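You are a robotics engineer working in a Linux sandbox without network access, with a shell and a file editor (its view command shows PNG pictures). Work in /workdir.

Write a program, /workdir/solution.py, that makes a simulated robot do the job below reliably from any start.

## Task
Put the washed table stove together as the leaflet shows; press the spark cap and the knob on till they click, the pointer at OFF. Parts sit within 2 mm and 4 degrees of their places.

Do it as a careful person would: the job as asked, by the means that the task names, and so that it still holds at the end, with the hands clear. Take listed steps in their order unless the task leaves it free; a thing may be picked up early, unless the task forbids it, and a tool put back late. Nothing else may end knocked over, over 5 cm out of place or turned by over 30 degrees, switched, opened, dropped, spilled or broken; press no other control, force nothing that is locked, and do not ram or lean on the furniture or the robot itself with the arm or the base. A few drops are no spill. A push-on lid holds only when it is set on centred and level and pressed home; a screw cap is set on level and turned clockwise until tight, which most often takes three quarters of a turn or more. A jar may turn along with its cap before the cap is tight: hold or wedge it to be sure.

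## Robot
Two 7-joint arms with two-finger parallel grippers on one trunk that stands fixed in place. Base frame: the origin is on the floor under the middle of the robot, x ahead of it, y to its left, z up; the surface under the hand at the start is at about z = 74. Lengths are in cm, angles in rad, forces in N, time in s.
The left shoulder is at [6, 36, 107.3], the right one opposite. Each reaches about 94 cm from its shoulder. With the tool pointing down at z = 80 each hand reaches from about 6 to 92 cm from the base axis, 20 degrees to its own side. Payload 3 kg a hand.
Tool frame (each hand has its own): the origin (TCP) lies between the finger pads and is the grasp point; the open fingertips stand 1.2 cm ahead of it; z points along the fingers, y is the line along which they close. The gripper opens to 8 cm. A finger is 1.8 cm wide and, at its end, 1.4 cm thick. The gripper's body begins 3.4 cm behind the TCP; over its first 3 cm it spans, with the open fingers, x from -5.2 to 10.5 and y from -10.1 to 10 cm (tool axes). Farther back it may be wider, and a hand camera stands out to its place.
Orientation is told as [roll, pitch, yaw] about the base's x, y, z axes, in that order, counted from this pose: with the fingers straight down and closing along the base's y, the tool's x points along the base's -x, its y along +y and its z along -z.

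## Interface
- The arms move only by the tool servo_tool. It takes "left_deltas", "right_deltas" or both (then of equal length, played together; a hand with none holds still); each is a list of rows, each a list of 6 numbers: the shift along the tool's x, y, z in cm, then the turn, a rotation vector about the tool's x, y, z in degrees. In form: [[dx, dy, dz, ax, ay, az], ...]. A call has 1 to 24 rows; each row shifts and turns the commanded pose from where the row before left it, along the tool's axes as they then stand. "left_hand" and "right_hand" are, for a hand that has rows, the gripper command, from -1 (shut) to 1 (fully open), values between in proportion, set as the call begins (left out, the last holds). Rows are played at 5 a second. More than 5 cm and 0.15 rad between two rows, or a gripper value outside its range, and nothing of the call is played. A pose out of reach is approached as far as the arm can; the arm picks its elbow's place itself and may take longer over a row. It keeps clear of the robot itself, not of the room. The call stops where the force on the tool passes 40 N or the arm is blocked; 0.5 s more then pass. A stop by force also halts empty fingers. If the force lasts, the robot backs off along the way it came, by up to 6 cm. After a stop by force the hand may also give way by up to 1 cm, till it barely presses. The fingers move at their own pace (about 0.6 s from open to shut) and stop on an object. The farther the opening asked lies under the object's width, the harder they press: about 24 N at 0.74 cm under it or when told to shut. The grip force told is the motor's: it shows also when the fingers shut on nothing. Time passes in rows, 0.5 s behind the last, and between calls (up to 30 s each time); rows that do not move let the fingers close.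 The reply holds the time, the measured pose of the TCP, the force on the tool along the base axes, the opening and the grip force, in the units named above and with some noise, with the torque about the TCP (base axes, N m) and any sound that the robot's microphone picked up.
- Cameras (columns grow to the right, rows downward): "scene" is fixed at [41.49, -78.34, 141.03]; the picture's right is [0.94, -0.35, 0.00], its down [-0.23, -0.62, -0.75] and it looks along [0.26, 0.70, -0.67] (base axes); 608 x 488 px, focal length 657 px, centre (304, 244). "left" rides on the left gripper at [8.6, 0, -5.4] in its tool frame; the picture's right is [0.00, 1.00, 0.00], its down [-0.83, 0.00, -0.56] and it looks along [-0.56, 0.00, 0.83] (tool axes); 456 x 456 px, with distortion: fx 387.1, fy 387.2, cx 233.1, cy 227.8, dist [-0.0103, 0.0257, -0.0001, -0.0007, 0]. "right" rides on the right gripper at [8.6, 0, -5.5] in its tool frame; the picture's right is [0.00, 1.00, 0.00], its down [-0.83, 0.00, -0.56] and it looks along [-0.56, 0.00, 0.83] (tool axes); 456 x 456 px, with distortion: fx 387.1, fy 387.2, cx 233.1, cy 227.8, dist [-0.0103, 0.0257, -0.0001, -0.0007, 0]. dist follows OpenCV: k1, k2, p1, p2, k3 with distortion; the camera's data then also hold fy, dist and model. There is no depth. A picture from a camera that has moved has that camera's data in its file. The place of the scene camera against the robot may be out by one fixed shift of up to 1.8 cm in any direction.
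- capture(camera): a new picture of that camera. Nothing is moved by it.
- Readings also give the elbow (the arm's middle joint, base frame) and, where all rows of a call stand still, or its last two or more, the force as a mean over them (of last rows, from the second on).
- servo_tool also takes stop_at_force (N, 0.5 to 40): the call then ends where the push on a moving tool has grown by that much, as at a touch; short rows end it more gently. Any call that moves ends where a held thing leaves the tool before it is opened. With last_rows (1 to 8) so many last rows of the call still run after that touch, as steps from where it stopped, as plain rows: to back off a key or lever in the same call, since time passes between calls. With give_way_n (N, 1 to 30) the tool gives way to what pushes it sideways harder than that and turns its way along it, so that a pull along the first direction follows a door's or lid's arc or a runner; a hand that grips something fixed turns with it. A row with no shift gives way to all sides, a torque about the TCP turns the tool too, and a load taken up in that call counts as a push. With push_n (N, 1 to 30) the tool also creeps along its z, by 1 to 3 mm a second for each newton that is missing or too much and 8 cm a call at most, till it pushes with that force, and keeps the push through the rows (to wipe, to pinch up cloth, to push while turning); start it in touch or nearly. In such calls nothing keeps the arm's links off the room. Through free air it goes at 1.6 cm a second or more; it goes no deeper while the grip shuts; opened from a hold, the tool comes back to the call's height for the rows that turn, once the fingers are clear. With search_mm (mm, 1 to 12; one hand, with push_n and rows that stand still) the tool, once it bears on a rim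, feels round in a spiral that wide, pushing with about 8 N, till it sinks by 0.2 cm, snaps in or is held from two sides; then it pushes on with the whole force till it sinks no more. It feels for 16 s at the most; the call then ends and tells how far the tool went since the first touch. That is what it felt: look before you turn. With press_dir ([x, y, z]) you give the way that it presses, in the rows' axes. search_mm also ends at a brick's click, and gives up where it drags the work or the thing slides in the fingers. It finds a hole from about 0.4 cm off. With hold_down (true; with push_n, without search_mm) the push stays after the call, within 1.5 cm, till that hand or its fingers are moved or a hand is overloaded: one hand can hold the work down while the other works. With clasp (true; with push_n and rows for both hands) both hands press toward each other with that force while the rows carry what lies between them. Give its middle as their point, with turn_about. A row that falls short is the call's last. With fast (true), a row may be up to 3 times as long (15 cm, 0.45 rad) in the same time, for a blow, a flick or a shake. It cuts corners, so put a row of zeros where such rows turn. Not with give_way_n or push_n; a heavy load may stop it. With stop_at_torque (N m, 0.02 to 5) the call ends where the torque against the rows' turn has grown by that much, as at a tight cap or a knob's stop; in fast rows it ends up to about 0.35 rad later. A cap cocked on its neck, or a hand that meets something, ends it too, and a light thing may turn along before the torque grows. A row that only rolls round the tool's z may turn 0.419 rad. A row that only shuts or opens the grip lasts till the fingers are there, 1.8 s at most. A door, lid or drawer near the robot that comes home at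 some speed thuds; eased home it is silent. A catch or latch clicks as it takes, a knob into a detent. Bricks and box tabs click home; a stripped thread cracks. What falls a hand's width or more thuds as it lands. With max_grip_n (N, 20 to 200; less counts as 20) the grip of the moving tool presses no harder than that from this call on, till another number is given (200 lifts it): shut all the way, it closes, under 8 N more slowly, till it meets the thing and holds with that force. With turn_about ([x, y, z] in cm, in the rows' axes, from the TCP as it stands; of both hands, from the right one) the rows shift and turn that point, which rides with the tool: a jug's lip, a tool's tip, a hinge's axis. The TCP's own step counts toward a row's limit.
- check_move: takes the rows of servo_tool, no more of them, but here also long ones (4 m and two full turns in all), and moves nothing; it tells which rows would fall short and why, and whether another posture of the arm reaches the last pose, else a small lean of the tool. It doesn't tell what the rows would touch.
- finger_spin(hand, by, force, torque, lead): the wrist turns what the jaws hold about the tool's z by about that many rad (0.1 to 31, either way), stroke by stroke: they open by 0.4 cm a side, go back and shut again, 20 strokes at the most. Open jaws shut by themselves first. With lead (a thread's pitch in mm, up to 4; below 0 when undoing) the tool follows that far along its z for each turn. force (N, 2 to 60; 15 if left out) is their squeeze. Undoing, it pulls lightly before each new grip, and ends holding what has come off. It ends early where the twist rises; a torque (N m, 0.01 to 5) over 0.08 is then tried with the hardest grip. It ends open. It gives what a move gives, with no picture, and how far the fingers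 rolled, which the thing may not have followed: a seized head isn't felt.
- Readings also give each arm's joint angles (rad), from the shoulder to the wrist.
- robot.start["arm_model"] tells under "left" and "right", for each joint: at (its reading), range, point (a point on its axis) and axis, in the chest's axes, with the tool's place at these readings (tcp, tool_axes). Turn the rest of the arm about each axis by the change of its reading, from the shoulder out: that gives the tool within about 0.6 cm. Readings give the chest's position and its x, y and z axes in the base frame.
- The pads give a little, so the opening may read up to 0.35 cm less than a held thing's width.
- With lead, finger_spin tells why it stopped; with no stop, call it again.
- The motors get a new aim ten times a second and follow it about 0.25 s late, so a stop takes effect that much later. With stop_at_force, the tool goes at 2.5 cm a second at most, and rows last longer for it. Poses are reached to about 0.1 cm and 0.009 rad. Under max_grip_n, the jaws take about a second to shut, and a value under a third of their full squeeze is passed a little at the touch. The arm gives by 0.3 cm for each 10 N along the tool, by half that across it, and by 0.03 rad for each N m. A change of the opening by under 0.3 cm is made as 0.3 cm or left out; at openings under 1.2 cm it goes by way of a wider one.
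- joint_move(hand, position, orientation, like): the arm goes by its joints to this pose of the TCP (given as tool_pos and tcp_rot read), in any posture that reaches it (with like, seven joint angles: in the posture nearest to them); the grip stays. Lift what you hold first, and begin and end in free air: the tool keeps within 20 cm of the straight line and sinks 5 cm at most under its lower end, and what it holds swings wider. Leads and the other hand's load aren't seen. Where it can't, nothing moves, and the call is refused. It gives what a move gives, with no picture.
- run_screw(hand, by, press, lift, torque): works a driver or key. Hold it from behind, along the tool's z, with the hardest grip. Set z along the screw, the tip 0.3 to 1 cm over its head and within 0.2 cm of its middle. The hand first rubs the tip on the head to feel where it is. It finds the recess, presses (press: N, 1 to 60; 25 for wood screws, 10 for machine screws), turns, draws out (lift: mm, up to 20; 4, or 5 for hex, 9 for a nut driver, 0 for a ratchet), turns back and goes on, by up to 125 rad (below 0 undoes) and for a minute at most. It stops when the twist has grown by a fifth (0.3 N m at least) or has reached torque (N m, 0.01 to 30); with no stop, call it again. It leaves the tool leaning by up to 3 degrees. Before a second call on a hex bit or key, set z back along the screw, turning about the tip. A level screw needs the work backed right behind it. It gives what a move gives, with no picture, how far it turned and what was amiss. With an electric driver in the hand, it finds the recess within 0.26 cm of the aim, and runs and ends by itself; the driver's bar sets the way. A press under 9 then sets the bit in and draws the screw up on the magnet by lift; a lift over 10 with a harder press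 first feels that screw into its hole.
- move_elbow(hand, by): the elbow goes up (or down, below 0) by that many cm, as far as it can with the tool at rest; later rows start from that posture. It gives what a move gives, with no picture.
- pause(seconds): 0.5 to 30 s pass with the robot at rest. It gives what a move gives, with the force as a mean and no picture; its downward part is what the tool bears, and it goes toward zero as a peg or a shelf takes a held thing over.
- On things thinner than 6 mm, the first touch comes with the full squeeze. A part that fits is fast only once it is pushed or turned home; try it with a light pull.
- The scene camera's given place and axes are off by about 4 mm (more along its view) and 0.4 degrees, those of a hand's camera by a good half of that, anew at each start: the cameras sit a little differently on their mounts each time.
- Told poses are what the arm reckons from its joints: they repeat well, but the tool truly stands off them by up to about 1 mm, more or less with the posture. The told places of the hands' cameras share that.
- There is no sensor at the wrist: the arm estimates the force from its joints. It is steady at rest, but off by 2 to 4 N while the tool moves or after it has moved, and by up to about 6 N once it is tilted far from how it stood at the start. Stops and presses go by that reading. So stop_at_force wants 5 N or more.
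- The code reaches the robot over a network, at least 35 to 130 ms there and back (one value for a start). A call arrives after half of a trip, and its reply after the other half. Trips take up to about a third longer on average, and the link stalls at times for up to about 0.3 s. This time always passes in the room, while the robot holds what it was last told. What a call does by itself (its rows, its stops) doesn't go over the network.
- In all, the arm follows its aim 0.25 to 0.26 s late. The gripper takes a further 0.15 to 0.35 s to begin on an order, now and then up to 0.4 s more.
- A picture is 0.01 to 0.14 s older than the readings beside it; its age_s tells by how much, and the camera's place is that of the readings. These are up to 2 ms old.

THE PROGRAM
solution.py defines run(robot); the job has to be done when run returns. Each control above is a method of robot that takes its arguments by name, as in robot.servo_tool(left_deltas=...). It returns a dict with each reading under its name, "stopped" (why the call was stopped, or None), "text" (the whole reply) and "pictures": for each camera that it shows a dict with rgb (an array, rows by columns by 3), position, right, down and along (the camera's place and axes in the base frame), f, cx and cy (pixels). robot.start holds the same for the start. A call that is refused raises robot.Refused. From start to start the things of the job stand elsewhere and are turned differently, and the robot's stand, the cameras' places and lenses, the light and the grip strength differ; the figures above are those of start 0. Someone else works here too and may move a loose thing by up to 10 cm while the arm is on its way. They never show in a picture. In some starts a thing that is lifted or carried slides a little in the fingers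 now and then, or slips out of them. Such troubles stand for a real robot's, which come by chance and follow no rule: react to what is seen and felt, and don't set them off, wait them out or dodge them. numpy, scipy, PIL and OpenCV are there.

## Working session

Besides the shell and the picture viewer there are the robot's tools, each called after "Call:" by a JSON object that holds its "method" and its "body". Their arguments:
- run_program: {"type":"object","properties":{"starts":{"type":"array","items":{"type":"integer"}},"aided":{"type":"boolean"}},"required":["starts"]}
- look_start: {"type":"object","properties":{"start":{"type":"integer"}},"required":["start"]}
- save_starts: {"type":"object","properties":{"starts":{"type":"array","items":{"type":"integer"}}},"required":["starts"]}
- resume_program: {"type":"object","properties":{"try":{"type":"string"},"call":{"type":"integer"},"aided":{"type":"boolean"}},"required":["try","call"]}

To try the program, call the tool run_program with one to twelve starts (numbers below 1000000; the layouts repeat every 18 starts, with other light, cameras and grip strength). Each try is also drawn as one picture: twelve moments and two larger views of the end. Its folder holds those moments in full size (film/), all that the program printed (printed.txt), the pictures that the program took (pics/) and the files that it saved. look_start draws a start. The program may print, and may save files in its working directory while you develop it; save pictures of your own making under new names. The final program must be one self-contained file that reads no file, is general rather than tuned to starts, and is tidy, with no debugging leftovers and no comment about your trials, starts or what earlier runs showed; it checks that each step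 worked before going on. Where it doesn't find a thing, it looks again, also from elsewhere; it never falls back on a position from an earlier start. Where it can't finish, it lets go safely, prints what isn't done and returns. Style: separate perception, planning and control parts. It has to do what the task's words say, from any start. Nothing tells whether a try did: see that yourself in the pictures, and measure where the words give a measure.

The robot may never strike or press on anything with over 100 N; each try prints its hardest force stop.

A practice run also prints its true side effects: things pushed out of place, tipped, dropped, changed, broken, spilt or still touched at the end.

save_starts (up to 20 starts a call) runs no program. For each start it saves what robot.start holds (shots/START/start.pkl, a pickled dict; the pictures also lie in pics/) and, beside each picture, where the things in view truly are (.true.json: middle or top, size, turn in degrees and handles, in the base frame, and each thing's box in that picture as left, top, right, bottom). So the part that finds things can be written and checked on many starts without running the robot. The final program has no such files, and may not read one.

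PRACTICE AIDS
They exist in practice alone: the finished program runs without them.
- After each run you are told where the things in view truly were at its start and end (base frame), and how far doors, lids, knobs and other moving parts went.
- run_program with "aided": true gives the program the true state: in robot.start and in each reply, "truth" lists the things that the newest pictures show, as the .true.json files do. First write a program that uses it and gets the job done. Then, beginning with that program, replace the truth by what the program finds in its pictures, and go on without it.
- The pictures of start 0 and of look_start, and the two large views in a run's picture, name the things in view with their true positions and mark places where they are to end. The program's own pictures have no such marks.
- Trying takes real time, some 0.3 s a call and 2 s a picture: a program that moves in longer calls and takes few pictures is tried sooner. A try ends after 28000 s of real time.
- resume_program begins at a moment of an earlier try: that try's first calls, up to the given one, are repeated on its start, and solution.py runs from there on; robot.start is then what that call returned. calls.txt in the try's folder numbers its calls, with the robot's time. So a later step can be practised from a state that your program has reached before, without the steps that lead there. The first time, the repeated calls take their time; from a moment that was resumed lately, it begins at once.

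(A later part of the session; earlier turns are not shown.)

```bash
cd /workdir && ls && wc -l src/*.py && cat dev/build.sh && cat dev/hook_slip.py && cat dev/final.py
```

```text
dev
pics
runs
shots
solution.py
src
src_bak13
src_bak17
start0
   202 src/a_geometry.py
   216 src/b_things.py
   601 src/c_perception.py
   334 src/d_planning.py
   657 src/e_control.py
  2010 total
#!/bin/bash
# build.sh [extra files]: development build
cd /workdir; cat src/[a-e]_*.py dev/debug_tail.py "$@" > solution.py; python3 -c "import ast;ast.parse(open('solution.py').read())"


_rng = None
_put0 = Fitter.put_on_seat
def _put(self, arm, part):
    global _rng
    if _rng is None: _rng = np.random.default_rng(int(abs(self.stove[0, 3]) * 1e5) % 9973)
    if part not in _DROPS or not arm.load: return _put0(self, arm, part)
    _DROPS.remove(part)
    if _rng.uniform() > (0.8 if part.grip.inside else 0.5): return _put0(self, arm, part)
    tool, _ = plan_setting(arm.reach, self.room(), part, arm.load[1], self.stove @ self.release_pose(part))
    end = raised(tool, SEAT_HOVER - part.fall)
    way = plan_route(arm.reach, self.room(), arm.aim, end, arm.opening, arm.load)
    if not way: return _put0(self, arm, part)
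    steps = arm.reach.steps(*way[0][-2:], 0.5); share = _rng.uniform(0.15, 1)
    arm.follow(way[0][:-1] + [steps[int(share * len(steps))]])
    note("SABOTAGE release", part.name, share, arm.pose[:3, 3] - self.stove[:3, 3])
    if arm.load:
        load, arm.load = arm.load, None
        arm.set_opening(part.grip.free); arm.rise(1.0); arm.set_opening(part.grip.hold); arm.load = load
        if part.grip.inside: arm.follow([raised(way[0][-1], 1.0)]); arm.follow(way[1], 1.0, **arm.GUARD)
        arm.check_grip()
    return False
Fitter.put_on_seat = _put
_DROPS = list(LEAFLET_ORDER)
_search0 = Fitter.search
def _search(self):
    before = self.missing; t = _time.process_time()
    try: _search0(self)
    finally:
        for part in before:
            T = [t for n, t in _state['truth'].items() if n.split()[-1] == part.name.split()[-1] and ('small' in n) == (part in (SMALL_CROWN, DISC))]
            note("TRUTH", part.name, T and (T[0]['centre'], T[0].get('tilt')), 'got', part in self.loose and (part.middle(self.loose[part]), round(np.degrees(tilt_of(self.loose[part])))), round(_time.process_time() - t, 1))
Fitter.search = _search
_fit_part1 = Fitter.fit_part
def _fit_part2(self, part):
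    try: _fit_part1(self, part)
    except Unfinished as e:
        note("UNFINISHED", e); raise
Fitter.fit_part = _fit_part2
"""src -> solution.py without the development notes"""
import ast,glob,re,sys
text=''.join(open(f).read() for f in sorted(glob.glob('/workdir/src/[a-e]_*.py')))
def is_note(n):
    if isinstance(n,ast.Expr) and isinstance(n.value,ast.Call) and getattr(n.value.func,'id','')=='note': return True
    return isinstance(n,ast.For) and all(is_note(b) for b in n.body)
drop=set()
for n in ast.walk(ast.parse(text)):
    if is_note(n): drop|=set(range(n.lineno,n.end_lineno+1))
out=''.join(l for i,l in enumerate(text.splitlines(True),1) if i not in drop)
tree=ast.parse(out)
assert 'note(' not in out
for i,l in enumerate(out.splitlines(),1):
    if len(l)>120: print('long',i,len(l),l.strip()[:110])
names={}
for n in ast.walk(tree):
    if isinstance(n,(ast.FunctionDef,ast.ClassDef)): names[n.name]=n.lineno
    if isinstance(n,ast.Name) and isinstance(n.ctx,ast.Store): names[n.id]=n.lineno
    if isinstance(n,ast.Attribute) and isinstance(n.ctx,ast.Store): names[n.attr]=n.lineno
used={n.id for n in ast.walk(tree) if isinstance(n,ast.Name) and isinstance(n.ctx,ast.Load)}|{n.attr for n in ast.walk(tree) if isinstance(n,ast.Attribute) and isinstance(n.ctx,ast.Load)}
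print('unused',[k for k in names if k not in used and not k.startswith('_') and k!='run'])
for f in ast.walk(tree):
    if isinstance(f,ast.FunctionDef):
        loads={n.id for n in ast.walk(f) if isinstance(n,ast.Name) and isinstance(n.ctx,ast.Load)}
        stores={n.id for n in ast.walk(f) if isinstance(n,ast.Name) and isinstance(n.ctx,ast.Store)}|{a.arg for a in f.args.args}
        idle=stores-loads-{'_','self'}
        if idle: print('idle in',f.name,idle)
open(sys.argv[1] if len(sys.argv)>1 else '/workdir/solution.py','w').write(out); print(len(out.splitlines()),'lines')
```

```bash
cd /workdir && cat src/e_control.py
```

```text
# ======================================================================================
# Control
# ======================================================================================

OFF_CENTRE = 0.12   # a part farther than this off the burner's axis is slid back
OFF_TURN = 0.04     # a part turned by more than this is set on anew


class Unfinished(Exception):
    """The job cannot go on; the text says why."""


class Arm:
    """One arm with its gripper and camera."""
    GUARD = {"stop_at_force": 7}
    REST = [[0.0] * 6]

    def __init__(self, robot, side):
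        self.robot, self.side = robot, side
        start, model = robot.start, robot.start["arm_model"][side]
        shoulder = np.array(start["chest position"]) + np.array(model["point"][0]) @ np.array(start["chest axes"])
        handedness = -np.sign(np.dot(model["axis"][-1], model["tool_axes"][2]))
        self.reach = Reach(shoulder, tuple(sorted(handedness * np.array(model["range"][-1]))))
        self.joint_ranges = np.array(model["range"])
        self.clicks = 0
        self._read(start)
        self.first_posture = self.joints
        self.aim, self.asked = self.pose, self.opening
        self.mount = inverse(self.pose) @ camera_pose(start["pictures"][side])
        self.mount_error = np.eye(4)
        self.stove_error = np.eye(4)  # how far off this arm reckons the stove
        self.load = None              # the part in the hand and its pose in the tool's frame

    def _read(self, reply):
        turn = Rotation.from_euler("xyz", reply[f"{self.side}_tcp_rot"]).as_matrix()
        self.pose = pose_of(reply[f"{self.side}_tool_pos"], turn) @ FINGERS_DOWN
        self.opening, self.joints = reply[f"{self.side}_grip_width"], reply[f"{self.side}_joint angles"]
        self.clicks += any(word in line for line in reply["text"].splitlines() if line.startswith("heard")
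                           for word in ("snap", "click"))

    def _servo(self, rows, **options):
        """Plays the rows; tells whether the tool followed them to their end."""
        for first in range(0, len(rows), 24):
            reply = self.robot.servo_tool(**{f"{self.side}_deltas": rows[first:first + 24]}, **options)
            self._read(reply)
            if reply["stopped"]:
                self.check_grip()
                break
        else:
            if is_near(self.pose, self.aim, 1.0, 0.05):
                return True
        self.aim = self.pose
        return False

    def check_grip(self):
        """Notes it if the jaws have gone on to where they were told: then the part has left them."""
        if self.load and not self.load[0].grip.holds_at(self.opening):
            self._read(self.robot.pause(seconds=1.0))
            if abs(self.opening - self.asked) < 0.15:
                note("lost", self.load[0].name, self.pose[:3, 3], self.opening)
                self.load = None

    @property
    def cramped(self):
        """Whether a joint is at its limit, or the shoulder or the wrist has flipped over."""
        joints = np.array(self.joints)
        return np.abs(self.joint_ranges - joints[:, None]).min() < 0.05 or np.abs(joints[[0, 2, 4]]).max() > 2.2

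    def swing(self, end):
        """Goes to the pose by the joints, into the posture in which the arm began, if it can; only for free air."""
        angles = Rotation.from_matrix((end @ FINGERS_DOWN)[:3, :3]).as_euler("xyz")
        try:
            self._read(self.robot.joint_move(hand=self.side, position=end[:3, 3].tolist(),
                                             orientation=angles.tolist(), like=self.first_posture))
        except self.robot.Refused:
            return
        self.aim = self.pose

    def picture(self, data=None):
        data = data or self.robot.capture(camera=self.side)["pictures"][self.side]
        return Picture(data, camera_pose(data) @ inverse(self.mount), self.opening, self.mount_error)

    def follow(self, waypoints, stride=2.5, **options):
        """Moves the aim through the waypoints, with a halt at each so that no corner is cut."""
        rows = []
        for waypoint in waypoints:
            if np.abs(waypoint - self.aim).max() < 1e-3:
                continue
            rows += self.REST * bool(rows)
            for pose in self.reach.steps(self.aim, waypoint, stride):
                step, self.aim = inverse(self.aim) @ pose, pose
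                rows.append([*step[:3, 3].tolist(), *np.degrees(turn_between(np.eye(4), step)).tolist()])
        return self._servo(rows, **options)

    def aim_for(self, target, share=1.0):
        """The aim that makes up for that share of how far the tool stands off the target."""
        miss = np.concatenate([target[:3, 3] - self.pose[:3, 3], turn_between(self.pose, target)])
        return nudged(self.aim, share * miss)

    def settle(self, target):
        """Comes as near to the target as the joints' friction allows, backing off a little for each new try."""
        for tolerance in np.linspace(0.03, 0.065, 7):
            miss = target[:3, 3] - self.pose[:3, 3]
            if np.hypot(*miss[:2]) < tolerance and is_near(self.pose, target, 0.15, 0.008):
                break
            aim = self.aim_for(target, 0.8)
            if not self.follow([shifted(aim, (0.2, 0.2, 0.3)), aim], 0.5, **self.GUARD):
                return False
        return True

    def lower(self, target, entry, way=UP, exactly=False):
        """Comes down onto the target, lined up before the last stretch; tells whether it got there."""
        above = shifted(target, (entry + 0.3) * way)
        if all(self.follow([self.aim_for(shifted(above, height * way))], 0.5, **self.GUARD) for height in (0.5, 0)) \
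                and (not exactly or self.settle(above)):
            depth = (self.pose - target)[:3, 3] @ way
            self.follow([shifted(self.aim, -depth * way)], 0.3, **self.GUARD)
        return is_near(self.pose, target, 0.25, 0.05)

    def rise(self, height):
        self.follow([raised(self.aim, height)], 1.2)
        self.aim = self.pose

    def set_opening(self, opening):
        if abs(opening - self.asked) > 0.05:
            self.asked = opening
            self._servo(self.REST * 5, **{f"{self.side}_hand": opening / 4 - 1})

    def push_down(self, force):
        self._servo(self.REST * 8, push_n=force)
        self.aim = self.pose

    def slide(self, touch, shift, sink):
        """Bears on what lies under the fingertips at that pose, by aiming that much deeper, and slides it along."""
        if not self.lower(raised(touch, 0.4), 0):
            return
        self.follow([raised(self.aim, -0.9)], 0.1, stop_at_force=6)
        self.follow([raised(self.aim, -sink)], 0.1)
        goal = self.pose[:3, 3] + shift
        for _ in range(4):
            miss = (goal - self.pose[:3, 3]) * (1, 1, 0)
            if np.linalg.norm(miss) < 0.045 or not self.follow([shifted(self.aim, miss)], 0.5):
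                break


class Fitter:
    """Keeps track of where everything is and fits the parts one by one."""

    def __init__(self, robot):
        self.robot = robot
        self.arms = {side: Arm(robot, side) for side in ("left", "right")}
        self.reaches = {side: arm.reach for side, arm in self.arms.items()}
        self.busy = self.arms["left"]
        self.stove = self.leaflet = None
        self.far_edge = self.wall = None  # where the worktop ends, and the x that the hands stay short of
        self.loose = {}    # poses in the base frame
        self.fitted = {}   # poses in the stove's frame, of parts on or close to their seats
        self.cleared = []  # the places on the table from which parts were taken
        self.clicked = set()
        self.fallen = set()  # parts that may have tipped over or lie askew
        self.last_seen = None  # where to begin looking for parts that are missing

    # ----- what is known

    @property
    def floor(self):
        return floors_of(self.stove)[0]

    @property
    def missing(self):
        return [part for part in LEAFLET_ORDER if part not in self.loose and part not in self.fitted]

    def on_stove(self, but=None):
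        return [(part.shape, pose) for part, pose in self.fitted.items() if part is not but]

    def things(self, but=None):
        return [(STOVE, self.stove), (LEAFLET, self.leaflet),
                *[(shape, self.stove @ pose) for shape, pose in self.on_stove(but)],
                *[(part.shape, pose) for part, pose in self.loose.items() if part is not but]]

    def around(self, part):
        fitted = {other: self.stove @ pose for other, pose in self.fitted.items() if other is not SUPPORT}
        alike = {other: pose for other, pose in {**self.loose, **fitted}.items()
                 if other is not part and other.colour == part.colour}
        return Surroundings(self.stove, self.things(part), alike)

    def room(self, but=None):
        front = self.stove[0, 3] + WORKTOP[0, 0]
        return Room(self.floor, front, self.wall, self.things(but) + [(SILL, pose_of(self.leaflet[:3, 3]))])

    def release_pose(self, part):
        """Where in the stove's frame the part is to be let go: on the axis, as far as the part below allows."""
        pose = raised(part.home, part.fall + 0.1 * part.clicks)
        if part in RESTS_ON:
            astray = self.fitted[RESTS_ON[part]][:2, 3]
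            pose[:2, 3] = astray - (0 if part.fall else np.clip(astray, -0.04, 0.04))
        return pose

    def faults(self, part):
        """What is amiss with the part, as far as the last pictures of it show."""
        if part not in self.fitted:
            return {"not fitted"}
        pose = self.fitted[part]
        found = {"perched": is_perched(part, pose),
                 "turned": part.period and abs(wrapped(heading(pose) - heading(part.home), part.period)) > OFF_TURN,
                 "off centre": part in ((DISC, RING) if RING in self.fitted else (LARGE_CROWN,))
                 and np.hypot(*pose[:2, 3]) > OFF_CENTRE,
                 "not clicked": part.clicks and part not in self.clicked}
        return {fault for fault in found if found[fault]}

    # ----- getting about

    def route(self, arm, end, but=None):
        """Takes the hand to the pose by a free way; tells whether it got there."""
        load = arm.load
        way = plan_route(arm.reach, self.room(but), arm.aim, end, arm.opening, load)
        if way and arm.follow(way[0]) and arm.follow(way[1], 1.0, **arm.GUARD):
            return True
        note("route failed", arm.side, bool(way), arm.pose[:3, 3], end[:3, 3], arm.joints)
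        if way and arm.load is load:
            arm.reach.missed.append(end)
        arm.follow([shifted(arm.aim, (-1, 0, 3))], 1.0, **arm.GUARD)
        return False

    def park(self, arm):
        """Takes the hand to its place of rest, and unwinds a cramped arm where there is room for it."""
        rest, cramped = arm.reach.rest, arm.cramped
        for _ in range(6):
            arrived = is_near(arm.aim, rest, 1, 0.1) or self.route(arm, rest)
            in_free_air = arm.pose[0, 3] < self.leaflet[0, 3] - 20 and arm.pose[2, 3] > self.floor + 24
            if in_free_air and (cramped or arm.cramped):
                note("unwind", arm.side, arm.pose[:3, 3], arm.joints)
                arm.swing(rest)
            if arrived or is_near(arm.aim, rest, 1, 0.1):
                return
        raise Unfinished(f"the {arm.side} hand finds no free way back")

    def travel(self, arm, end, but=None):
        """As route, with the other arm out of the way."""
        self.busy = arm
        for other in self.arms.values():
            if other is not arm or arm.cramped:
                self.park(other)
        return self.route(arm, end, but)

    def look(self, arm, target, distance, turn=0.0, lean=0.0, roll=0.0):
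        """A picture of the target from about that side, or None if the arm cannot get a view of it."""
        yaw = arm.reach.bearing(target) / 2 + turn
        attitudes = [(yaw + aside, lean + extra, share * roll) for share in (1, 0.5)
                     for extra in (0, 0.15, -0.15, 0.3, 0.5) for aside in (0, 0.4, -0.4)]
        tool = plan_view(arm.reach, self.room(), np.asarray(target, float), distance, attitudes, arm.load)
        if not arm.load:
            arm.set_opening(8)
        return arm.picture() if tool is not None and self.travel(arm, tool) else None

    def nearer_arm(self, place):
        return min(self.arms.values(), key=lambda arm: np.linalg.norm(arm.reach.shoulder - place))

    # ----- finding things

    def survey(self):
        """Finds the stove, the leaflet and the parts, and how each camera sits on its hand."""
        pictures = [arm.picture(self.robot.start["pictures"][side]) for side, arm in self.arms.items()]
        found = find_stove(pictures, TABLE + PLATE_HEIGHT)
        for side, y in (("left", 18), ("right", -18), ("left", 8), ("right", -8), ("left", 40), ("right", -40)):
            if found and found.backing > 0.55 and found.count > 180:
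                break
            arm, other = self.arms[side], self.arms["right" if side == "left" else "left"]
            other.follow([raised(other.reach.rest, 6)])
            arm.follow([hand_pose((45, y, 108), 0)])
            pictures.append(arm.picture())
            found = find_stove(pictures[-1:], TABLE + PLATE_HEIGHT)
        else:
            raise Unfinished("the stove is not to be seen")
        self.stove = raised(found.pose, TABLE + PLATE_HEIGHT - found.pose[2, 3])
        self.leaflet = find_leaflet(pictures, self.stove).pose
        self.wall = self.leaflet[0, 3] + LEAFLET_DEPTH
        wide, stoves = [], []
        for arm in self.arms.values():
            self.stove = self.calibrate(arm)
            stoves.append(self.stove)
            side = np.sign(arm.reach.shoulder[1])
            for x, y in ((9, 20), (-7, 26)):
                wide.append(self.look(arm, carry(self.stove, (x, side * y, -PLATE_HEIGHT)), 42))
        for arm, stove in zip(self.arms.values(), stoves):
            arm.stove_error = inverse(self.stove) @ stove
        wide = [picture for picture in wide if picture]
        leaflet = find_leaflet(wide, self.stove)
        note("leaflet", leaflet.pose[:3, 3], heading(leaflet.pose), leaflet.backing)
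        self.leaflet = leaflet.pose
        self.loose = find_parts(LEAFLET_ORDER, wide, self.floor, self.things(), {})
        self.wall = self.far_edge = find_far_edge(wide, self.leaflet, self.things())
        self.last_seen = carry(self.stove, (-19, 3, 0))  # the strip that the wide views leave out

    def calibrate(self, arm):
        """Works out from several views how the camera sits on the hand; gives the stove's pose."""
        views = ((-5, 0, 27), (-3, -4, 17, 1.1), (1, 0, 18, 0, 0.35), (-3, 4, 17, -1.1), (-9, 0, 20, 0, -0.15, 0.3))
        pictures = [self.look(arm, carry(self.stove, (x, y, 0)), *view) for x, y, *view in views]
        pictures = [picture for picture in pictures if picture]
        if len(pictures) > 2:
< truncated lines 303-342 >
...tilts and part in self.fallen)]
            found = find_parts(standing, [picture], floor, self.things(), self.loose) if standing else {}
            for part, pose in found.items():
                if self.around(part).is_on_floor(pose[:3, 3]):
                    self.loose[part] = pose
                note("spotted", part.name, part.middle(pose), part in self.loose)
            for part in [part for part in self.missing if part not in standing]:
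                lying = best_of(fits_on_floor(part, picture, floor, self.around(part)))
                if lying and lying.backing > 0.55:
                    self.loose[part] = lying.pose
                    note("spotted", part.name, part.middle(lying.pose), tilt_of(lying.pose), lying.backing)

    def lose_sight(self, part, place, fallen=False):
        self.loose.pop(part, None)
        self.last_seen = place
        if fallen:
            self.fallen.add(part)

    def stove_in(self, arm, picture, before):
        """The stove's pose as this near picture shows it behind those things; None if it is not where it was."""
        stove = self.stove @ arm.stove_error
        others = self.on_stove() + [(shape, inverse(stove) @ pose) for shape, pose in before]
        found = sight_stove(picture.within(stove), others)
        note("stove", found.pose[:3, 3], heading(found.pose), found.backing, found.count)
        if found.count < 60:
            return stove
        return stove @ found.pose if found.backing > 0.33 else None

    def find_stove_again(self, arm):
        """Looks whether the stove has shifted; while the pan support hides its sockets, it is taken to stand still."""
        for x in (-4, -10, 2):
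            picture = self.look(arm, carry(self.stove, (x, 0, 0)), 32)
            found = picture and find_stove([picture], self.stove[2, 3])
            if found and found.backing > 0.35:
                pose = fit(STOVE, raised(found.pose, self.stove[2, 3] - found.pose[2, 3]), [picture], SLIDING).pose
                self.stove = pose @ inverse(arm.stove_error)
                note("stove again", self.stove[:3, 3], heading(self.stove), found.backing)
                return

    def measure(self, arm, picture, parts):
        """Notes how the parts lie at their seats; tells whether the picture shows them all."""
        stove = self.stove_in(arm, picture, [(part.shape, self.stove @ part.home) for part in parts])
        if stove is None:
            return False
        view, seen = picture.within(stove), True
        for part in parts:
            pose = sight_seated(part, view, [(STOVE, np.eye(4))] + self.on_stove(part))
            if pose is None:
                seen = False
            else:
                self.fitted[part] = pose
        return seen

    def inspect(self, arm, parts, from_here=True):
        """Measures the parts at their seats, if need be from several sides; forgets those that are not there."""
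        if from_here and self.measure(arm, arm.picture(), parts):
            return
        target = carry(self.stove, np.mean([part.seat for part in parts], axis=0))
        for turn in (0, 0.9, -0.9):
            picture = self.look(arm, target, 19, turn)
            if picture and self.measure(arm, picture, parts):
                return
        self.find_stove_again(arm)
        picture = self.look(arm, carry(self.stove, parts[0].seat), 19)
        for part in parts:
            if not (picture and self.measure(arm, picture, [part])):
                self.fitted.pop(part, None)
                self.lose_sight(part, carry(self.stove, part.seat), fallen=True)

    # ----- handling parts

    def hover(self, arm, part, tool):
        """Goes to the pose over a loose part; gives the part's pose as seen from there, or None if it has moved."""
        pose = self.loose[part]
        arrived = self.travel(arm, tool)
        picture = arm.picture()
        seen = sight_loose(part, pose, picture, self.around(part), part in self.fallen)
        if seen is None:
            self.lose_sight(part, pose[:3, 3])
            self.spot(picture)
            return None
        self.loose[part] = seen
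        if not arrived:
            self.doubt_surroundings(part)
        return seen if arrived and np.linalg.norm(part.middle(seen) - part.middle(pose)) < 1 else None

    def doubt_surroundings(self, part):
        """Something was in the hand's way: the parts around are to be looked for anew."""
        place = self.loose[part][:3, 3]
        for other, pose in list(self.loose.items()):
            if np.linalg.norm(pose[:3, 3] - place) < 20 and pose[2, 3] < self.floor + PLATE_HEIGHT - 1:
                self.lose_sight(other, place, fallen=other is part)

    def take(self, arm, part, grasp):
        """Picks the part up; tells whether it is then in the hand."""
        grip, pose = part.grip, self.loose[part]
        way = part.way_in(pose)
        arm.set_opening(grip.ready)
        seen = self.hover(arm, part, shifted(pose @ grasp, hover_height(part) * way))
        if seen is None or not is_near(seen, pose, np.inf, 0.15 if part.period else np.inf) \
                or seen[:3, 2] @ pose[:3, 2] < np.cos(0.12):
            return False
        tool = seen @ grasp if part is SUPPORT else shifted(pose @ grasp, part.middle(seen) - part.middle(pose))
        if arm.lower(tool, part.height - grip.tip, way):
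            arm.set_opening(grip.hold)
            note("grip", part.name, arm.pose[:3, 3] - tool[:3, 3], arm.opening)
            if grip.holds_at(arm.opening) or (part.has_tipped(seen) and arm.opening > 1):
                in_hand = inverse(arm.pose) @ seen
                in_hand[1, 3] = inverse(grasp)[1, 3]
                arm.load = (part, in_hand)
                if part.lowest(seen) < self.floor + 0.5:
                    self.cleared.append(pose_of((*part.middle(seen)[:2], self.floor)))
                del self.loose[part]
                arm.rise(2.5)
                return True
            arm.set_opening(grip.ready)
        arm.follow([shifted(tool, hover_height(part) * way)], 1.2)
        self.doubt_surroundings(part)
        return False

    def sight_load(self, arm, picture):
        """Notes how the part lies in the hand; tells whether it is seen there."""
        arm.check_grip()
        seen = sight_held(*arm.load, picture) if arm.load else None
        if seen is not None:
            arm.load = (arm.load[0], seen)
        return seen is not None

    def put_on_seat(self, arm, part):
        """Carries the held part over its seat, lowers it and lets go; tells whether that worked."""
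        if not self.sight_load(arm, arm.picture()):
            return False
        for _ in range(6):
            if not arm.load:
                break
            in_hand = arm.load[1]
            tool, _ = plan_setting(arm.reach, self.room(), part, in_hand, self.stove @ self.release_pose(part))
            if tool is None:
                break
            arrived = self.travel(arm, raised(tool, SEAT_HOVER - part.fall))
            picture = arm.picture()
            if not self.sight_load(arm, picture):
                break
            stove = self.stove_in(arm, picture, [(part.shape, picture.tool @ arm.load[1])])
            if stove is None:
                self.find_stove_again(arm)
            elif arrived and is_near(arm.load[1], in_hand, 0.3, 0.05):
                tool = lined_up(tool, arm.load[1], stove @ self.release_pose(part), part.period)
                arm.lower(tool, part.entry, exactly=True)
                arrived = is_near(arm.pose, tool, part.entry - 0.3 if part.clicks else 0.25, 0.05)
                note("set", part.name, arrived, arm.pose[:3, 3] - tool[:3, 3], turn_between(tool, arm.pose))
                if arrived:
                    self.let_go(arm, part)
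                    return True
                arm.follow([raised(tool, SEAT_HOVER - part.fall)], 1.2)
        return False

    def let_go(self, arm, part):
        arm.load = None
        arm.set_opening(part.grip.free)
        arm.rise(SEAT_HOVER)

    def put_back(self, arm):
        """Sets the held part down, as upright as may be, where it or another part lay on the table."""
        part = arm.load[0]
        for tool in itertools.islice(plan_put_downs(arm.reach, self.room(), *arm.load, self.cleared[::-1]), 6):
            if self.travel(arm, raised(tool, SEAT_HOVER)):
                if arm.follow([raised(tool, 0.6)], 0.6, **arm.GUARD):
                    arm.follow([arm.aim_for(tool)], 0.2, **arm.GUARD)
                note("putback", part.name, tool[:3, 3], arm.reach.attitude(tool), arm.pose[:3, 3] - tool[:3, 3])
                if is_near(arm.pose, tool, 1.2, 0.1):
                    self.let_go(arm, part)
                else:
                    arm.rise(SEAT_HOVER)
            if not arm.load:
                return
        raise Unfinished(f"there is no place to set the {part.name} down")

    def draw_aside(self, part):
        """Draws a part that no hand can get around to an opener place, with one fingertip."""
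        pose = self.loose[part]
        shifts = [shift for shift in DRAWS
                  if floor_at(self.stove, pose[:3, 3] + 1.5 * shift) == floor_at(self.stove, pose[:3, 3])]
        choice = plan_draw(self.reaches, self.room(part), part, pose, shifts)
        if choice is None:
            if self.wall > self.far_edge:
                raise Unfinished(f"no hand can get at the {part.name}")
            self.wall += WALL_GAP
            return
        side, tool, shift = choice
        arm = self.arms[side]
        note("draw", part.name, arm.side, arm.reach.attitude(tool), shift)
        arm.set_opening(8)
        seen = self.hover(arm, part, raised(tool, HOVER))
        if seen is not None:
            tool = shifted(tool, part.middle(seen) - part.middle(pose))
            arm.slide(tool, shift, 0.35)
            self.loose[part] = shifted(seen, (arm.pose - tool)[:3, 3] * (1, 1, 0))
            arm.rise(HOVER)

    def bring(self, part):
        """Takes the loose part to its seat; one that has tipped over is first stood up on the table."""
        pose, room, seat = self.loose[part], self.room(part), self.stove @ self.release_pose(part)
        tipped = part.has_tipped(pose)
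        if tipped:
            choice = plan_righting(self.reaches, room, part, pose)
        else:
            choice = plan_grasp(self.reaches, room, part, pose, seat)
        if choice is None:
            self.draw_aside(part)
            return
        side, grasp = choice
        arm = self.arms[side]
        note("plan", part.name, arm.side, arm.reach.attitude(pose @ grasp))
        if not self.take(arm, part, grasp):
            return
        clicks = arm.clicks
        seated = not tipped and self.put_on_seat(arm, part)
        if arm.load:
            self.put_back(arm)
        self.lose_sight(part, arm.pose[:3, 3], fallen=not seated)
        if seated or np.linalg.norm((arm.pose - seat)[:2, 3]) < part.grip.offset + 3:
            if part.clicks and arm.clicks > clicks:
                self.clicked.add(part)
            self.fitted[part] = part.home
            self.inspect(arm, [part, DISC] if part is RING else [part])

    def over_top(self, part):
        """Takes a hand over a part on the stove; gives its arm and the pose at which its fingertips rest on it."""
        choice = plan_touch(self.reaches, self.busy.side, self.room(part), part, self.stove @ self.fitted[part])
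        if choice is None:
            raise Unfinished(f"the fingers cannot get at the {part.name}")
        side, tool, opening = choice
        arm = self.arms[side]
        arm.set_opening(opening)
        if not self.travel(arm, raised(tool, HOVER)):
            raise Unfinished(f"the hand cannot get over the {part.name}")
        return arm, self.stove @ arm.stove_error @ inverse(self.stove) @ tool

    def ease_in(self, part):
        """Slides the part toward the burner's axis: a little past it if it has yet to drop into its seat."""
        astray = self.fitted[part][:3, 3] * (1, 1, 0)
        shift = -astray - 0.1 * unit(astray) * is_perched(part, self.fitted[part])
        arm, touch = self.over_top(part)
        arm.slide(touch, self.stove[:3, :3] @ shift, 0.15)
        note("eased", part.name, shift, arm.pose[:3, 3] - touch[:3, 3])
        arm.rise(SEAT_HOVER)
        self.inspect(arm, [RING, DISC] if RING in self.fitted else [part])

    def press(self, part):
        """Presses the part on with the shut fingertips until it clicks."""
        arm, touch = self.over_top(part)
        clicks = arm.clicks
        arm.lower(touch, 0.2)
        for force in (9, 16, 22, 27, 32):
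            if force < 25 or arm.clicks == clicks:
                arm.push_down(force)
                note("push", force, arm.pose[:3, 3] - touch[:3, 3], arm.clicks > clicks)
        if arm.clicks > clicks:
            self.clicked.add(part)
        arm.rise(SEAT_HOVER)
        self.inspect(arm, [part])

    def fit_part(self, part):
        """Works on the part until the pictures show no fault in it."""
        for _ in range(24):
            faults = self.faults(part)
            note("faults", part.name, faults)
            if not faults:
                return
            if self.missing:
                self.search()
            elif part in self.loose:
                self.bring(part)
            elif faults == {"off centre"} or part.fall:
                self.ease_in(part)
            elif faults == {"not clicked"}:
                self.press(part)
            else:
                self.loose[part] = self.stove @ self.fitted.pop(part)
                self.fallen.discard(part)
                self.clicked.discard(part)
        raise Unfinished(f"the {part.name} does not go home")

    def assemble(self):
        self.survey()
        for part in LEAFLET_ORDER:
            self.fit_part(part)
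            if part is RING:
                self.fit_part(DISC)
        self.inspect(self.nearer_arm(self.stove[:3, 3]), [SUPPORT, RING, DISC], from_here=False)
        for part in LEAFLET_ORDER:
            self.fit_part(part)

    def leave(self):
        """Sets down what is held and takes both hands clear."""
        for arm in self.arms.values():
            if arm.load:
                self.put_back(arm)
        if self.leaflet is not None:
            arm = self.nearer_arm(self.stove[:3, 3])
            if not self.look(arm, self.stove[:3, 3], 38):
                for arm in self.arms.values():
                    self.park(arm)


def run(robot):
    fitter = Fitter(robot)
    for stage in (fitter.assemble, fitter.leave):
        try:
            stage()
        except (Unfinished, robot.Refused) as reason:
            print("Stopped:", reason)
    faults = {part.name: ", ".join(sorted(fitter.faults(part))) for part in LEAFLET_ORDER}
    undone = [f"{name} ({fault})" for name, fault in faults.items() if fault]
    print("Not done: " + "; ".join(undone) if undone else "The stove is put together.")
```

```bash
cd /workdir && sed -n 300,345p src/e_control.py; bash dev/build.sh dev/hook_slip.py; wc -l solution.py
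```

```text
        pictures = [self.look(arm, carry(self.stove, (x, y, 0)), *view) for x, y, *view in views]
        pictures = [picture for picture in pictures if picture]
        if len(pictures) > 2:
            found, arm.mount_error = calibrate(pictures, self.stove)
            note("calibrated", arm.side, found.pose[:3, 3], turn_between(np.eye(4), found.pose), found.backing,
                 arm.mount_error[:3, 3], turn_between(np.eye(4), arm.mount_error), len(pictures))
            if found.backing > BORNE_OUT:
                return found.pose
        raise Unfinished("the stove cannot be made out from near by")

    def search(self):
        """Looks for the missing parts where one was last seen, all over the table, and along the last carry."""
        near = np.array([*self.last_seen[:2], floor_at(self.stove, self.last_seen) or self.floor])
        self.search_fallen(near, 0.55)
        spots = [carry(self.stove, (x, y, -PLATE_HEIGHT)) for x in (-14, 1, 16) for y in (-32, -17, 0, 17, 34)]
        spots.sort(key=lambda spot: np.linalg.norm((spot - near)[:2]))
        for spot, distance in [(near, 28)] + [(spot, 36) for spot in spots]:
            picture = self.missing and self.look(self.nearer_arm(spot), spot, distance)
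            if picture:
                self.spot(picture)
        trail = [np.array([*place[:2], self.floor]) for taken_from in self.cleared[-1:]
                 for place in np.linspace(self.stove[:3, 3], taken_from[:3, 3], 4)[1:]]
        for place in (near, *trail, self.stove[:3, 3]):
            self.search_fallen(place, 0.45)
        if self.missing:
            raise Unfinished(f"the {self.missing[0].name} is not to be found")

    def search_fallen(self, near, backing):
        """Looks from several sides for parts that fell near that place; believes fits with that much backing."""
        pictures = []
        for turn in (0.5, -0.5, 1.3, -1.3):
            parts = [part for part in self.missing if part in self.fallen]
            picture = parts and self.look(self.nearer_arm(near), near, 27, turn, -0.15)
            pictures = [picture] + pictures[:1] if picture else pictures
            for part in parts if picture and len(pictures) > 1 else ():
                found = find_dropped(part, pictures, near, self.around(part))
                if found and found.backing > backing:
                    self.loose[part] = found.pose

    def spot(self, picture):
        """Notes where the picture shows missing parts, on the table or on the stove's plate."""
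        for floor in floors_of(self.stove):
            standing = [part for part in self.missing if not (part.tilts and part in self.fallen)]
            found = find_parts(standing, [picture], floor, self.things(), self.loose) if standing else {}
            for part, pose in found.items():
                if self.around(part).is_on_floor(pose[:3, 3]):
2083 solution.py
```

Call:
{"method": "run_program", "body": {"starts": [230,231,235,236,237,238], "aided": true}}

```text
start 230: the program ran to its end; ended at 1242 s after 560 calls; force stops 0; side effects: none; picture: runs/036_start230/film.png
truly, at the start (base frame, cm): blue spill dish middle [71.1, -16.5, 74.7], turned -91.0 degrees; burner body middle [51.4, -10.6, 75.4], turned -87.0 degrees; small brass crown middle [54.7, 27.4, 75.0], turned -88.0 degrees; small flame disc middle [66.3, 23.5, 74.6], turned -101.0 degrees; large brass crown middle [51.1, -23.7, 74.7], turned 110.0 degrees; black flame ring middle [58.7, 36.7, 74.5], turned -155.0 degrees; pan support middle [81.0, 31.8, 77.0], turned 80.0 degrees; chrome bezel middle [56.5, -34.9, 74.3], turned -118.0 degrees; stove knob middle [60.4, -25.4, 75.1], turned 178.0 degrees; red spark cap middle [57.9, 22.3, 74.8], turned -26.0 degrees; press handle middle [54.8, 54.3, 74.8], turned -180.0 degrees; table stove middle [63.5, 6.0, 77.5], turned -90.0 degrees
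truly, at the end (base frame, cm): blue spill dish middle [65.9, 6.0, 79.7], turned -106.0 degrees; burner body middle [66.0, 6.1, 80.5], turned -95.0 degrees; small brass crown middle [66.0, 6.1, 82.0], turned -31.0 degrees; small flame disc middle [66.1, 6.0, 83.0], turned -41.0 degrees; large brass crown middle [66.0, 6.2, 81.4], turned 107.0 degrees; black flame ring middle [66.0, 6.1, 82.1], turned -147.0 degrees; pan support middle [66.1, 6.0, 82.0], turned 0.0 degrees; chrome bezel middle [54.2, 0.8, 79.3], turned -75.0 degrees; stove knob middle [54.2, 0.8, 80.9], turned -90.0 degrees; red spark cap middle [54.0, 11.8, 80.1], turned 19.0 degrees; steel katori bowl middle [42.8, -48.5, 75.4], turned 90.0 degrees; table stove middle [63.5, 6.0, 77.5], turned -90.0 degrees; steel katori bowl middle [42.8, -59.5, 75.4], turned 90.0 degrees; coconut cham-cham middle [56.8, -52.2, 75.5], turned -180.0 degrees; sweets plate middle [56.8, -55.0, 74.8], turned 90.0 degrees; coconut cham-cham middle [56.8, -57.7, 75.5], turned -180.0 degrees
The stove is put together.

start 231: the program ran to its end; ended at 1439 s after 605 calls; force stops 0; side effects: none; picture: runs/036_start231/film.png
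truly, at the start (base frame, cm): blue spill dish middle [69.1, -23.5, 74.7], turned -87.0 degrees; burner body middle [51.7, -21.4, 75.4], turned -94.0 degrees; small brass crown middle [62.1, 17.9, 75.0], turned -87.0 degrees; small flame disc middle [52.9, 12.9, 74.6], turned -135.0 degrees; large brass crown middle [54.4, -39.2, 74.7], turned -141.0 degrees; black flame ring middle [58.1, 30.3, 74.5], turned 76.0 degrees; pan support middle [77.6, 22.6, 77.0], turned -146.0 degrees; chrome bezel middle [67.2, -36.2, 74.3], turned 168.0 degrees; stove knob middle [75.2, -39.7, 75.1], turned 25.0 degrees; red spark cap middle [55.9, 21.7, 74.8], turned -90.0 degrees; table stove middle [63.5, -4.0, 77.5], turned -90.0 degrees; press handle middle [54.8, 44.3, 74.8], turned -180.0 degrees; steel noodle bowl middle [41.8, 45.3, 75.4], turned -90.0 degrees; dough roll middle [31.3, 45.3, 76.4], turned -90.0 degrees; steel katori bowl middle [42.8, -58.5, 75.4], turned 90.0 degrees; coconut cham-cham middle [56.8, -62.2, 75.5], turned -180.0 degrees
truly, at the end (base frame, cm): blue spill dish middle [65.9, -4.1, 79.7], turned -86.0 degrees; burner body middle [66.1, -4.0, 80.5], turned -88.0 degrees; small brass crown middle [66.1, -3.9, 82.0], turned -117.0 degrees; small flame disc middle [66.0, -4.0, 83.0], turned -81.0 degrees; large brass crown middle [66.1, -4.0, 81.4], turned -136.0 degrees; black flame ring middle [66.0, -3.9, 82.1], turned 44.0 degrees; pan support middle [66.0, -3.9, 82.0], turned 90.0 degrees; chrome bezel middle [54.2, -9.3, 79.3], turned -162.0 degrees; stove knob middle [54.2, -9.2, 80.9], turned -90.0 degrees; red spark cap middle [54.0, 1.8, 80.1], turned -65.0 degrees; steel noodle bowl middle [41.8, 45.3, 75.4], turned -90.0 degrees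; steel barrel middle [39.8, 54.8, 76.6], turned -90.0 degrees; table stove middle [63.5, -4.0, 77.5], turned -90.0 degrees; press handle middle [54.8, 44.3, 74.8], turned -180.0 degrees; red yoke middle [55.9, 56.8, 74.9], turned -90.0 degrees; stove leaflet middle [86.4, -12.0, 88.7], turned -90.0 degrees
The stove is put together.

start 235: the program ran to its end; ended at 735 s after 323 calls; force stops 0; side effects: none; picture: runs/036_start235/film.png
truly, at the start (base frame, cm): blue spill dish middle [65.4, -9.4, 74.7], turned -96.0 degrees; burner body middle [46.2, -7.7, 75.4], turned -87.0 degrees; small brass crown middle [45.2, 25.3, 75.0], turned -92.0 degrees; small flame disc middle [59.5, 47.0, 74.6], turned 96.0 degrees; large brass crown middle [47.5, -27.9, 74.7], turned -67.0 degrees; black flame ring middle [50.6, 36.5, 74.5], turned -34.0 degrees; pan support middle [73.9, 36.3, 77.0], turned 9.0 degrees; chrome bezel middle [48.2, -18.1, 74.3], turned 88.0 degrees; stove knob middle [67.9, -22.8, 75.1], turned 119.0 degrees; red spark cap middle [51.4, 25.4, 74.8], turned -157.0 degrees; table stove middle [58.5, 11.0, 77.5], turned -90.0 degrees; steel katori bowl middle [37.8, -43.5, 75.4], turned 90.0 degrees; coconut cham-cham middle [51.8, -47.3, 75.5], turned -180.0 degrees; sweets plate middle [51.8, -50.0, 74.8], turned 90.0 degrees; coconut cham-cham middle [51.8, -52.8, 75.5], turned -180.0 degrees; press handle middle [49.8, 59.3, 74.8], turned -180.0 degrees
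truly, at the end (base frame, cm): blue spill dish middle [60.9, 11.1, 79.7], turned -97.0 degrees; burner body middle [61.0, 11.0, 80.5], turned -40.0 degrees; small brass crown middle [60.9, 11.0, 82.0], turned -16.0 degrees; small flame disc middle [60.9, 11.0, 83.0], turned 96.0 degrees; large brass crown middle [61.0, 11.0, 81.4], turned -36.0 degrees; black flame ring middle [59.0, 14.9, 82.2], turned -45.0 degrees; pan support middle [73.9, 36.3, 77.0], turned 9.0 degrees; chrome bezel middle [48.2, -18.1, 74.3], turned 88.0 degrees; stove knob middle [67.9, -22.8, 75.1], turned 119.0 degrees; red spark cap middle [51.4, 25.4, 74.8], turned -157.0 degrees; steel katori bowl middle [37.8, -43.5, 75.4], turned 90.0 degrees; steel katori bowl middle [37.8, -54.5, 75.4], turned 90.0 degrees; table stove middle [58.5, 11.0, 77.5], turned -90.0 degrees; coconut cham-cham middle [51.8, -47.3, 75.5], turned -180.0 degrees; coconut cham-cham middle [51.8, -52.8, 75.5], turned -180.0 degrees; sweets plate middle [51.8, -50.0, 74.8], turned 90.0 degrees
Stopped: no hand can get at the flame ring
Not done: flame disc (not fitted); flame ring (not fitted); pan support (not fitted); bezel (not fitted); spark cap (not fitted); knob (not fitted)

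start 236: the program ran to its end; ended at 300 s after 142 calls; force stops 0; side effects: none; picture: runs/036_start236/film.png
truly, at the start (base frame, cm): blue spill dish middle [68.8, -24.5, 74.7], turned -95.0 degrees; burner body middle [52.8, -24.6, 75.4], turned -177.0 degrees; small brass crown middle [63.7, 11.3, 75.0], turned 64.0 degrees; small flame disc middle [52.8, 12.2, 74.6], turned -124.0 degrees; large brass crown middle [54.8, -38.6, 74.7], turned 96.0 degrees; black flame ring middle [50.2, 28.3, 74.5], turned -130.0 degrees; pan support middle [68.9, 28.8, 77.0], turned -20.0 degrees; chrome bezel middle [81.4, -40.7, 74.3], turned 92.0 degrees; stove knob middle [73.0, -36.2, 75.1], turned 12.0 degrees; red spark cap middle [46.4, 4.4, 74.8], turned -104.0 degrees; table stove middle [63.5, -4.0, 77.5], turned -90.0 degrees; coconut cham-cham middle [56.8, -62.2, 75.5], turned -180.0 degrees; steel katori bowl middle [42.8, -58.5, 75.4], turned 90.0 degrees; stove leaflet middle [85.5, -12.0, 88.7], turned -88.0 degrees; sweets plate middle [56.8, -65.0, 74.8], turned 90.0 degrees; coconut cham-cham middle [56.8, -67.7, 75.5], turned -180.0 degrees
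truly, at the end (base frame, cm): blue spill dish middle [66.0, -3.9, 79.7], turned -95.0 degrees; burner body middle [66.1, -3.9, 80.5], turned -162.0 degrees; small brass crown middle [65.0, 3.9, 80.7], turned -132.0 degrees; small flame disc middle [52.8, 12.2, 74.6], turned -124.0 degrees; large brass crown middle [54.8, -38.6, 74.7], turned 96.0 degrees; black flame ring middle [50.2, 28.3, 74.5], turned -130.0 degrees; pan support middle [68.9, 28.8, 77.0], turned -20.0 degrees; red spark cap middle [46.4, 4.4, 74.8], turned -104.0 degrees; steel noodle bowl middle [41.8, 45.3, 75.4], turned -90.0 degrees; table stove middle [63.5, -4.0, 77.5], turned -90.0 degrees; press handle middle [54.8, 44.3, 74.8], turned -180.0 degrees; stove leaflet middle [85.5, -12.0, 88.7], turned -88.0 degrees
Stopped: no hand can get at the small crown
Not done: small crown (not fitted); flame disc (not fitted); large crown (not fitted); flame ring (not fitted); pan support (not fitted); bezel (not fitted); spark cap (not fitted); knob (not fitted)

start 237: the program ran to its end; ended at 975 s after 479 calls; force stops 0; side effects: none; picture: runs/036_start237/film.png
truly, at the start (base frame, cm): blue spill dish middle [74.3, -15.5, 74.7], turned -87.0 degrees; burner body middle [57.2, -12.7, 75.4], turned -87.0 degrees; small brass crown middle [70.1, 23.5, 75.0], turned 74.0 degrees; small flame disc middle [57.7, 21.7, 74.6], turned -76.0 degrees; large brass crown middle [55.4, -23.2, 74.7], turned -88.0 degrees; black flame ring middle [66.8, 37.2, 74.5], turned 8.0 degrees; pan support middle [86.4, 32.2, 77.0], turned -166.0 degrees; chrome bezel middle [82.3, -29.2, 74.3], turned -29.0 degrees; stove knob middle [67.1, -32.4, 75.1], turned 159.0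 degrees; red spark cap middle [63.0, 24.5, 74.8], turned -99.0 degrees; coconut cham-cham middle [61.8, -52.3, 75.5], turned -180.0 degrees; steel katori bowl middle [47.8, -48.5, 75.4], turned 90.0 degrees; sweets plate middle [61.8, -55.0, 74.8], turned 90.0 degrees; coconut cham-cham middle [61.8, -57.8, 75.5], turned -180.0 degrees; steel katori bowl middle [47.8, -59.5, 75.4], turned 90.0 degrees; table stove middle [68.5, 6.0, 77.5], turned -90.0 degrees
truly, at the end (base frame, cm): blue spill dish middle [71.0, 6.0, 79.7], turned -86.0 degrees; burner body middle [71.0, 5.9, 80.5], turned -69.0 degrees; small brass crown middle [71.0, 5.8, 82.0], turned 173.0 degrees; small flame disc middle [71.0, 5.9, 83.0], turned -168.0 degrees; large brass crown middle [71.1, 5.9, 81.4], turned -111.0 degrees; black flame ring middle [71.0, 5.9, 82.1], turned 102.0 degrees; pan support middle [71.0, 6.0, 82.0], turned 180.0 degrees; chrome bezel middle [59.2, 0.7, 79.3], turned -67.0 degrees; stove knob middle [59.2, 0.8, 80.9], turned -91.0 degrees; red spark cap middle [59.0, 11.8, 80.1], turned -65.0 degrees; steel katori bowl middle [47.8, -48.5, 75.4], turned 90.0 degrees; table stove middle [68.5, 6.0, 77.5], turned -90.0 degrees; steel katori bowl middle [47.8, -59.5, 75.4], turned 90.0 degrees; coconut cham-cham middle [61.8, -52.3, 75.5], turned -180.0 degrees; sweets plate middle [61.8, -55.0, 74.8], turned 90.0 degrees; coconut cham-cham middle [61.8, -57.8, 75.5], turned -180.0 degrees
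The stove is put together.

start 238: the program ran to its end; ended at 1069 s after 529 calls; force stops 0; side effects: none; picture: runs/036_start238/film.png
truly, at the start (base frame, cm): blue spill dish middle [73.1, -19.9, 74.7], turned -90.0 degrees; burner body middle [57.1, -16.7, 75.4], turned 157.0 degrees; small brass crown middle [60.2, 37.0, 75.0], turned 60.0 degrees; small flame disc middle [58.8, 15.9, 74.6], turned -95.0 degrees; large brass crown middle [58.6, -32.1, 74.7], turned 151.0 degrees; black flame ring middle [56.5, 28.5, 74.5], turned 89.0 degrees; pan support middle [74.9, 23.4, 77.0], turned -90.0 degrees; chrome bezel middle [72.0, -39.6, 74.3], turned -84.0 degrees; stove knob middle [81.8, -32.7, 75.1], turned -34.0 degrees; red spark cap middle [76.3, 34.8, 74.8], turned -112.0 degrees; table stove middle [68.5, 1.0, 77.5], turned -90.0 degrees; steel katori bowl middle [47.8, -53.5, 75.4], turned 90.0 degrees; stove leaflet middle [91.8, -4.5, 88.7], turned -89.0 degrees
truly, at the end (base frame, cm): blue spill dish middle [71.1, 0.9, 79.7], turned -91.0 degrees; burner body middle [71.1, 0.9, 80.5], turned 157.0 degrees; small brass crown middle [71.1, 1.0, 82.0], turned 160.0 degrees; small flame disc middle [71.1, 1.0, 83.0], turned -29.0 degrees; large brass crown middle [71.1, 1.0, 81.4], turned 180.0 degrees; black flame ring middle [71.1, 1.0, 82.1], turned 90.0 degrees; pan support middle [71.0, 1.0, 82.0], turned -90.0 degrees; chrome bezel middle [59.2, -4.2, 79.3], turned -50.0 degrees; stove knob middle [81.8, -32.7, 75.1], turned -34.0 degrees; red spark cap middle [59.9, 8.0, 79.8], turned -154.0 degrees; dough roll middle [36.3, 50.3, 76.4], turned -90.0 degrees; dough saucer middle [36.3, 50.3, 74.6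], turned 90.0 degrees; steel noodle bowl middle [46.8, 50.3, 75.4], turned -90.0 degrees; steel katori bowl middle [47.8, -53.5, 75.4], turned 90.0 degrees; steel barrel middle [44.8, 59.8, 76.6], turned -90.0 degrees; wooden piston middle [35.8, 59.8, 75.6], turned -90.0 degrees
Stopped: 32 is not a number from 1 to 30
Not done: spark cap (not clicked); knob (not fitted)
```

```bash
cd /workdir && for s in 235 236 238; do echo == $s; tail -n 28 runs/036_start$s/printed.txt | cut -c1-220; done
```

```text
== 235
Stopped: no hand can get at the flame ring
Not done: flame disc (not fitted); flame ring (not fitted); pan support (not fitted); bezel (not fitted); spark cap (not fitted); knob (not fitted)
== 236
Stopped: no hand can get at the small crown
Not done: small crown (not fitted); flame disc (not fitted); large crown (not fitted); flame ring (not fitted); pan support (not fitted); bezel (not fitted); spark cap (not fitted); knob (not fitted)
== 238
Stopped: 32 is not a number from 1 to 30
Not done: spark cap (not clicked); knob (not fitted)
```

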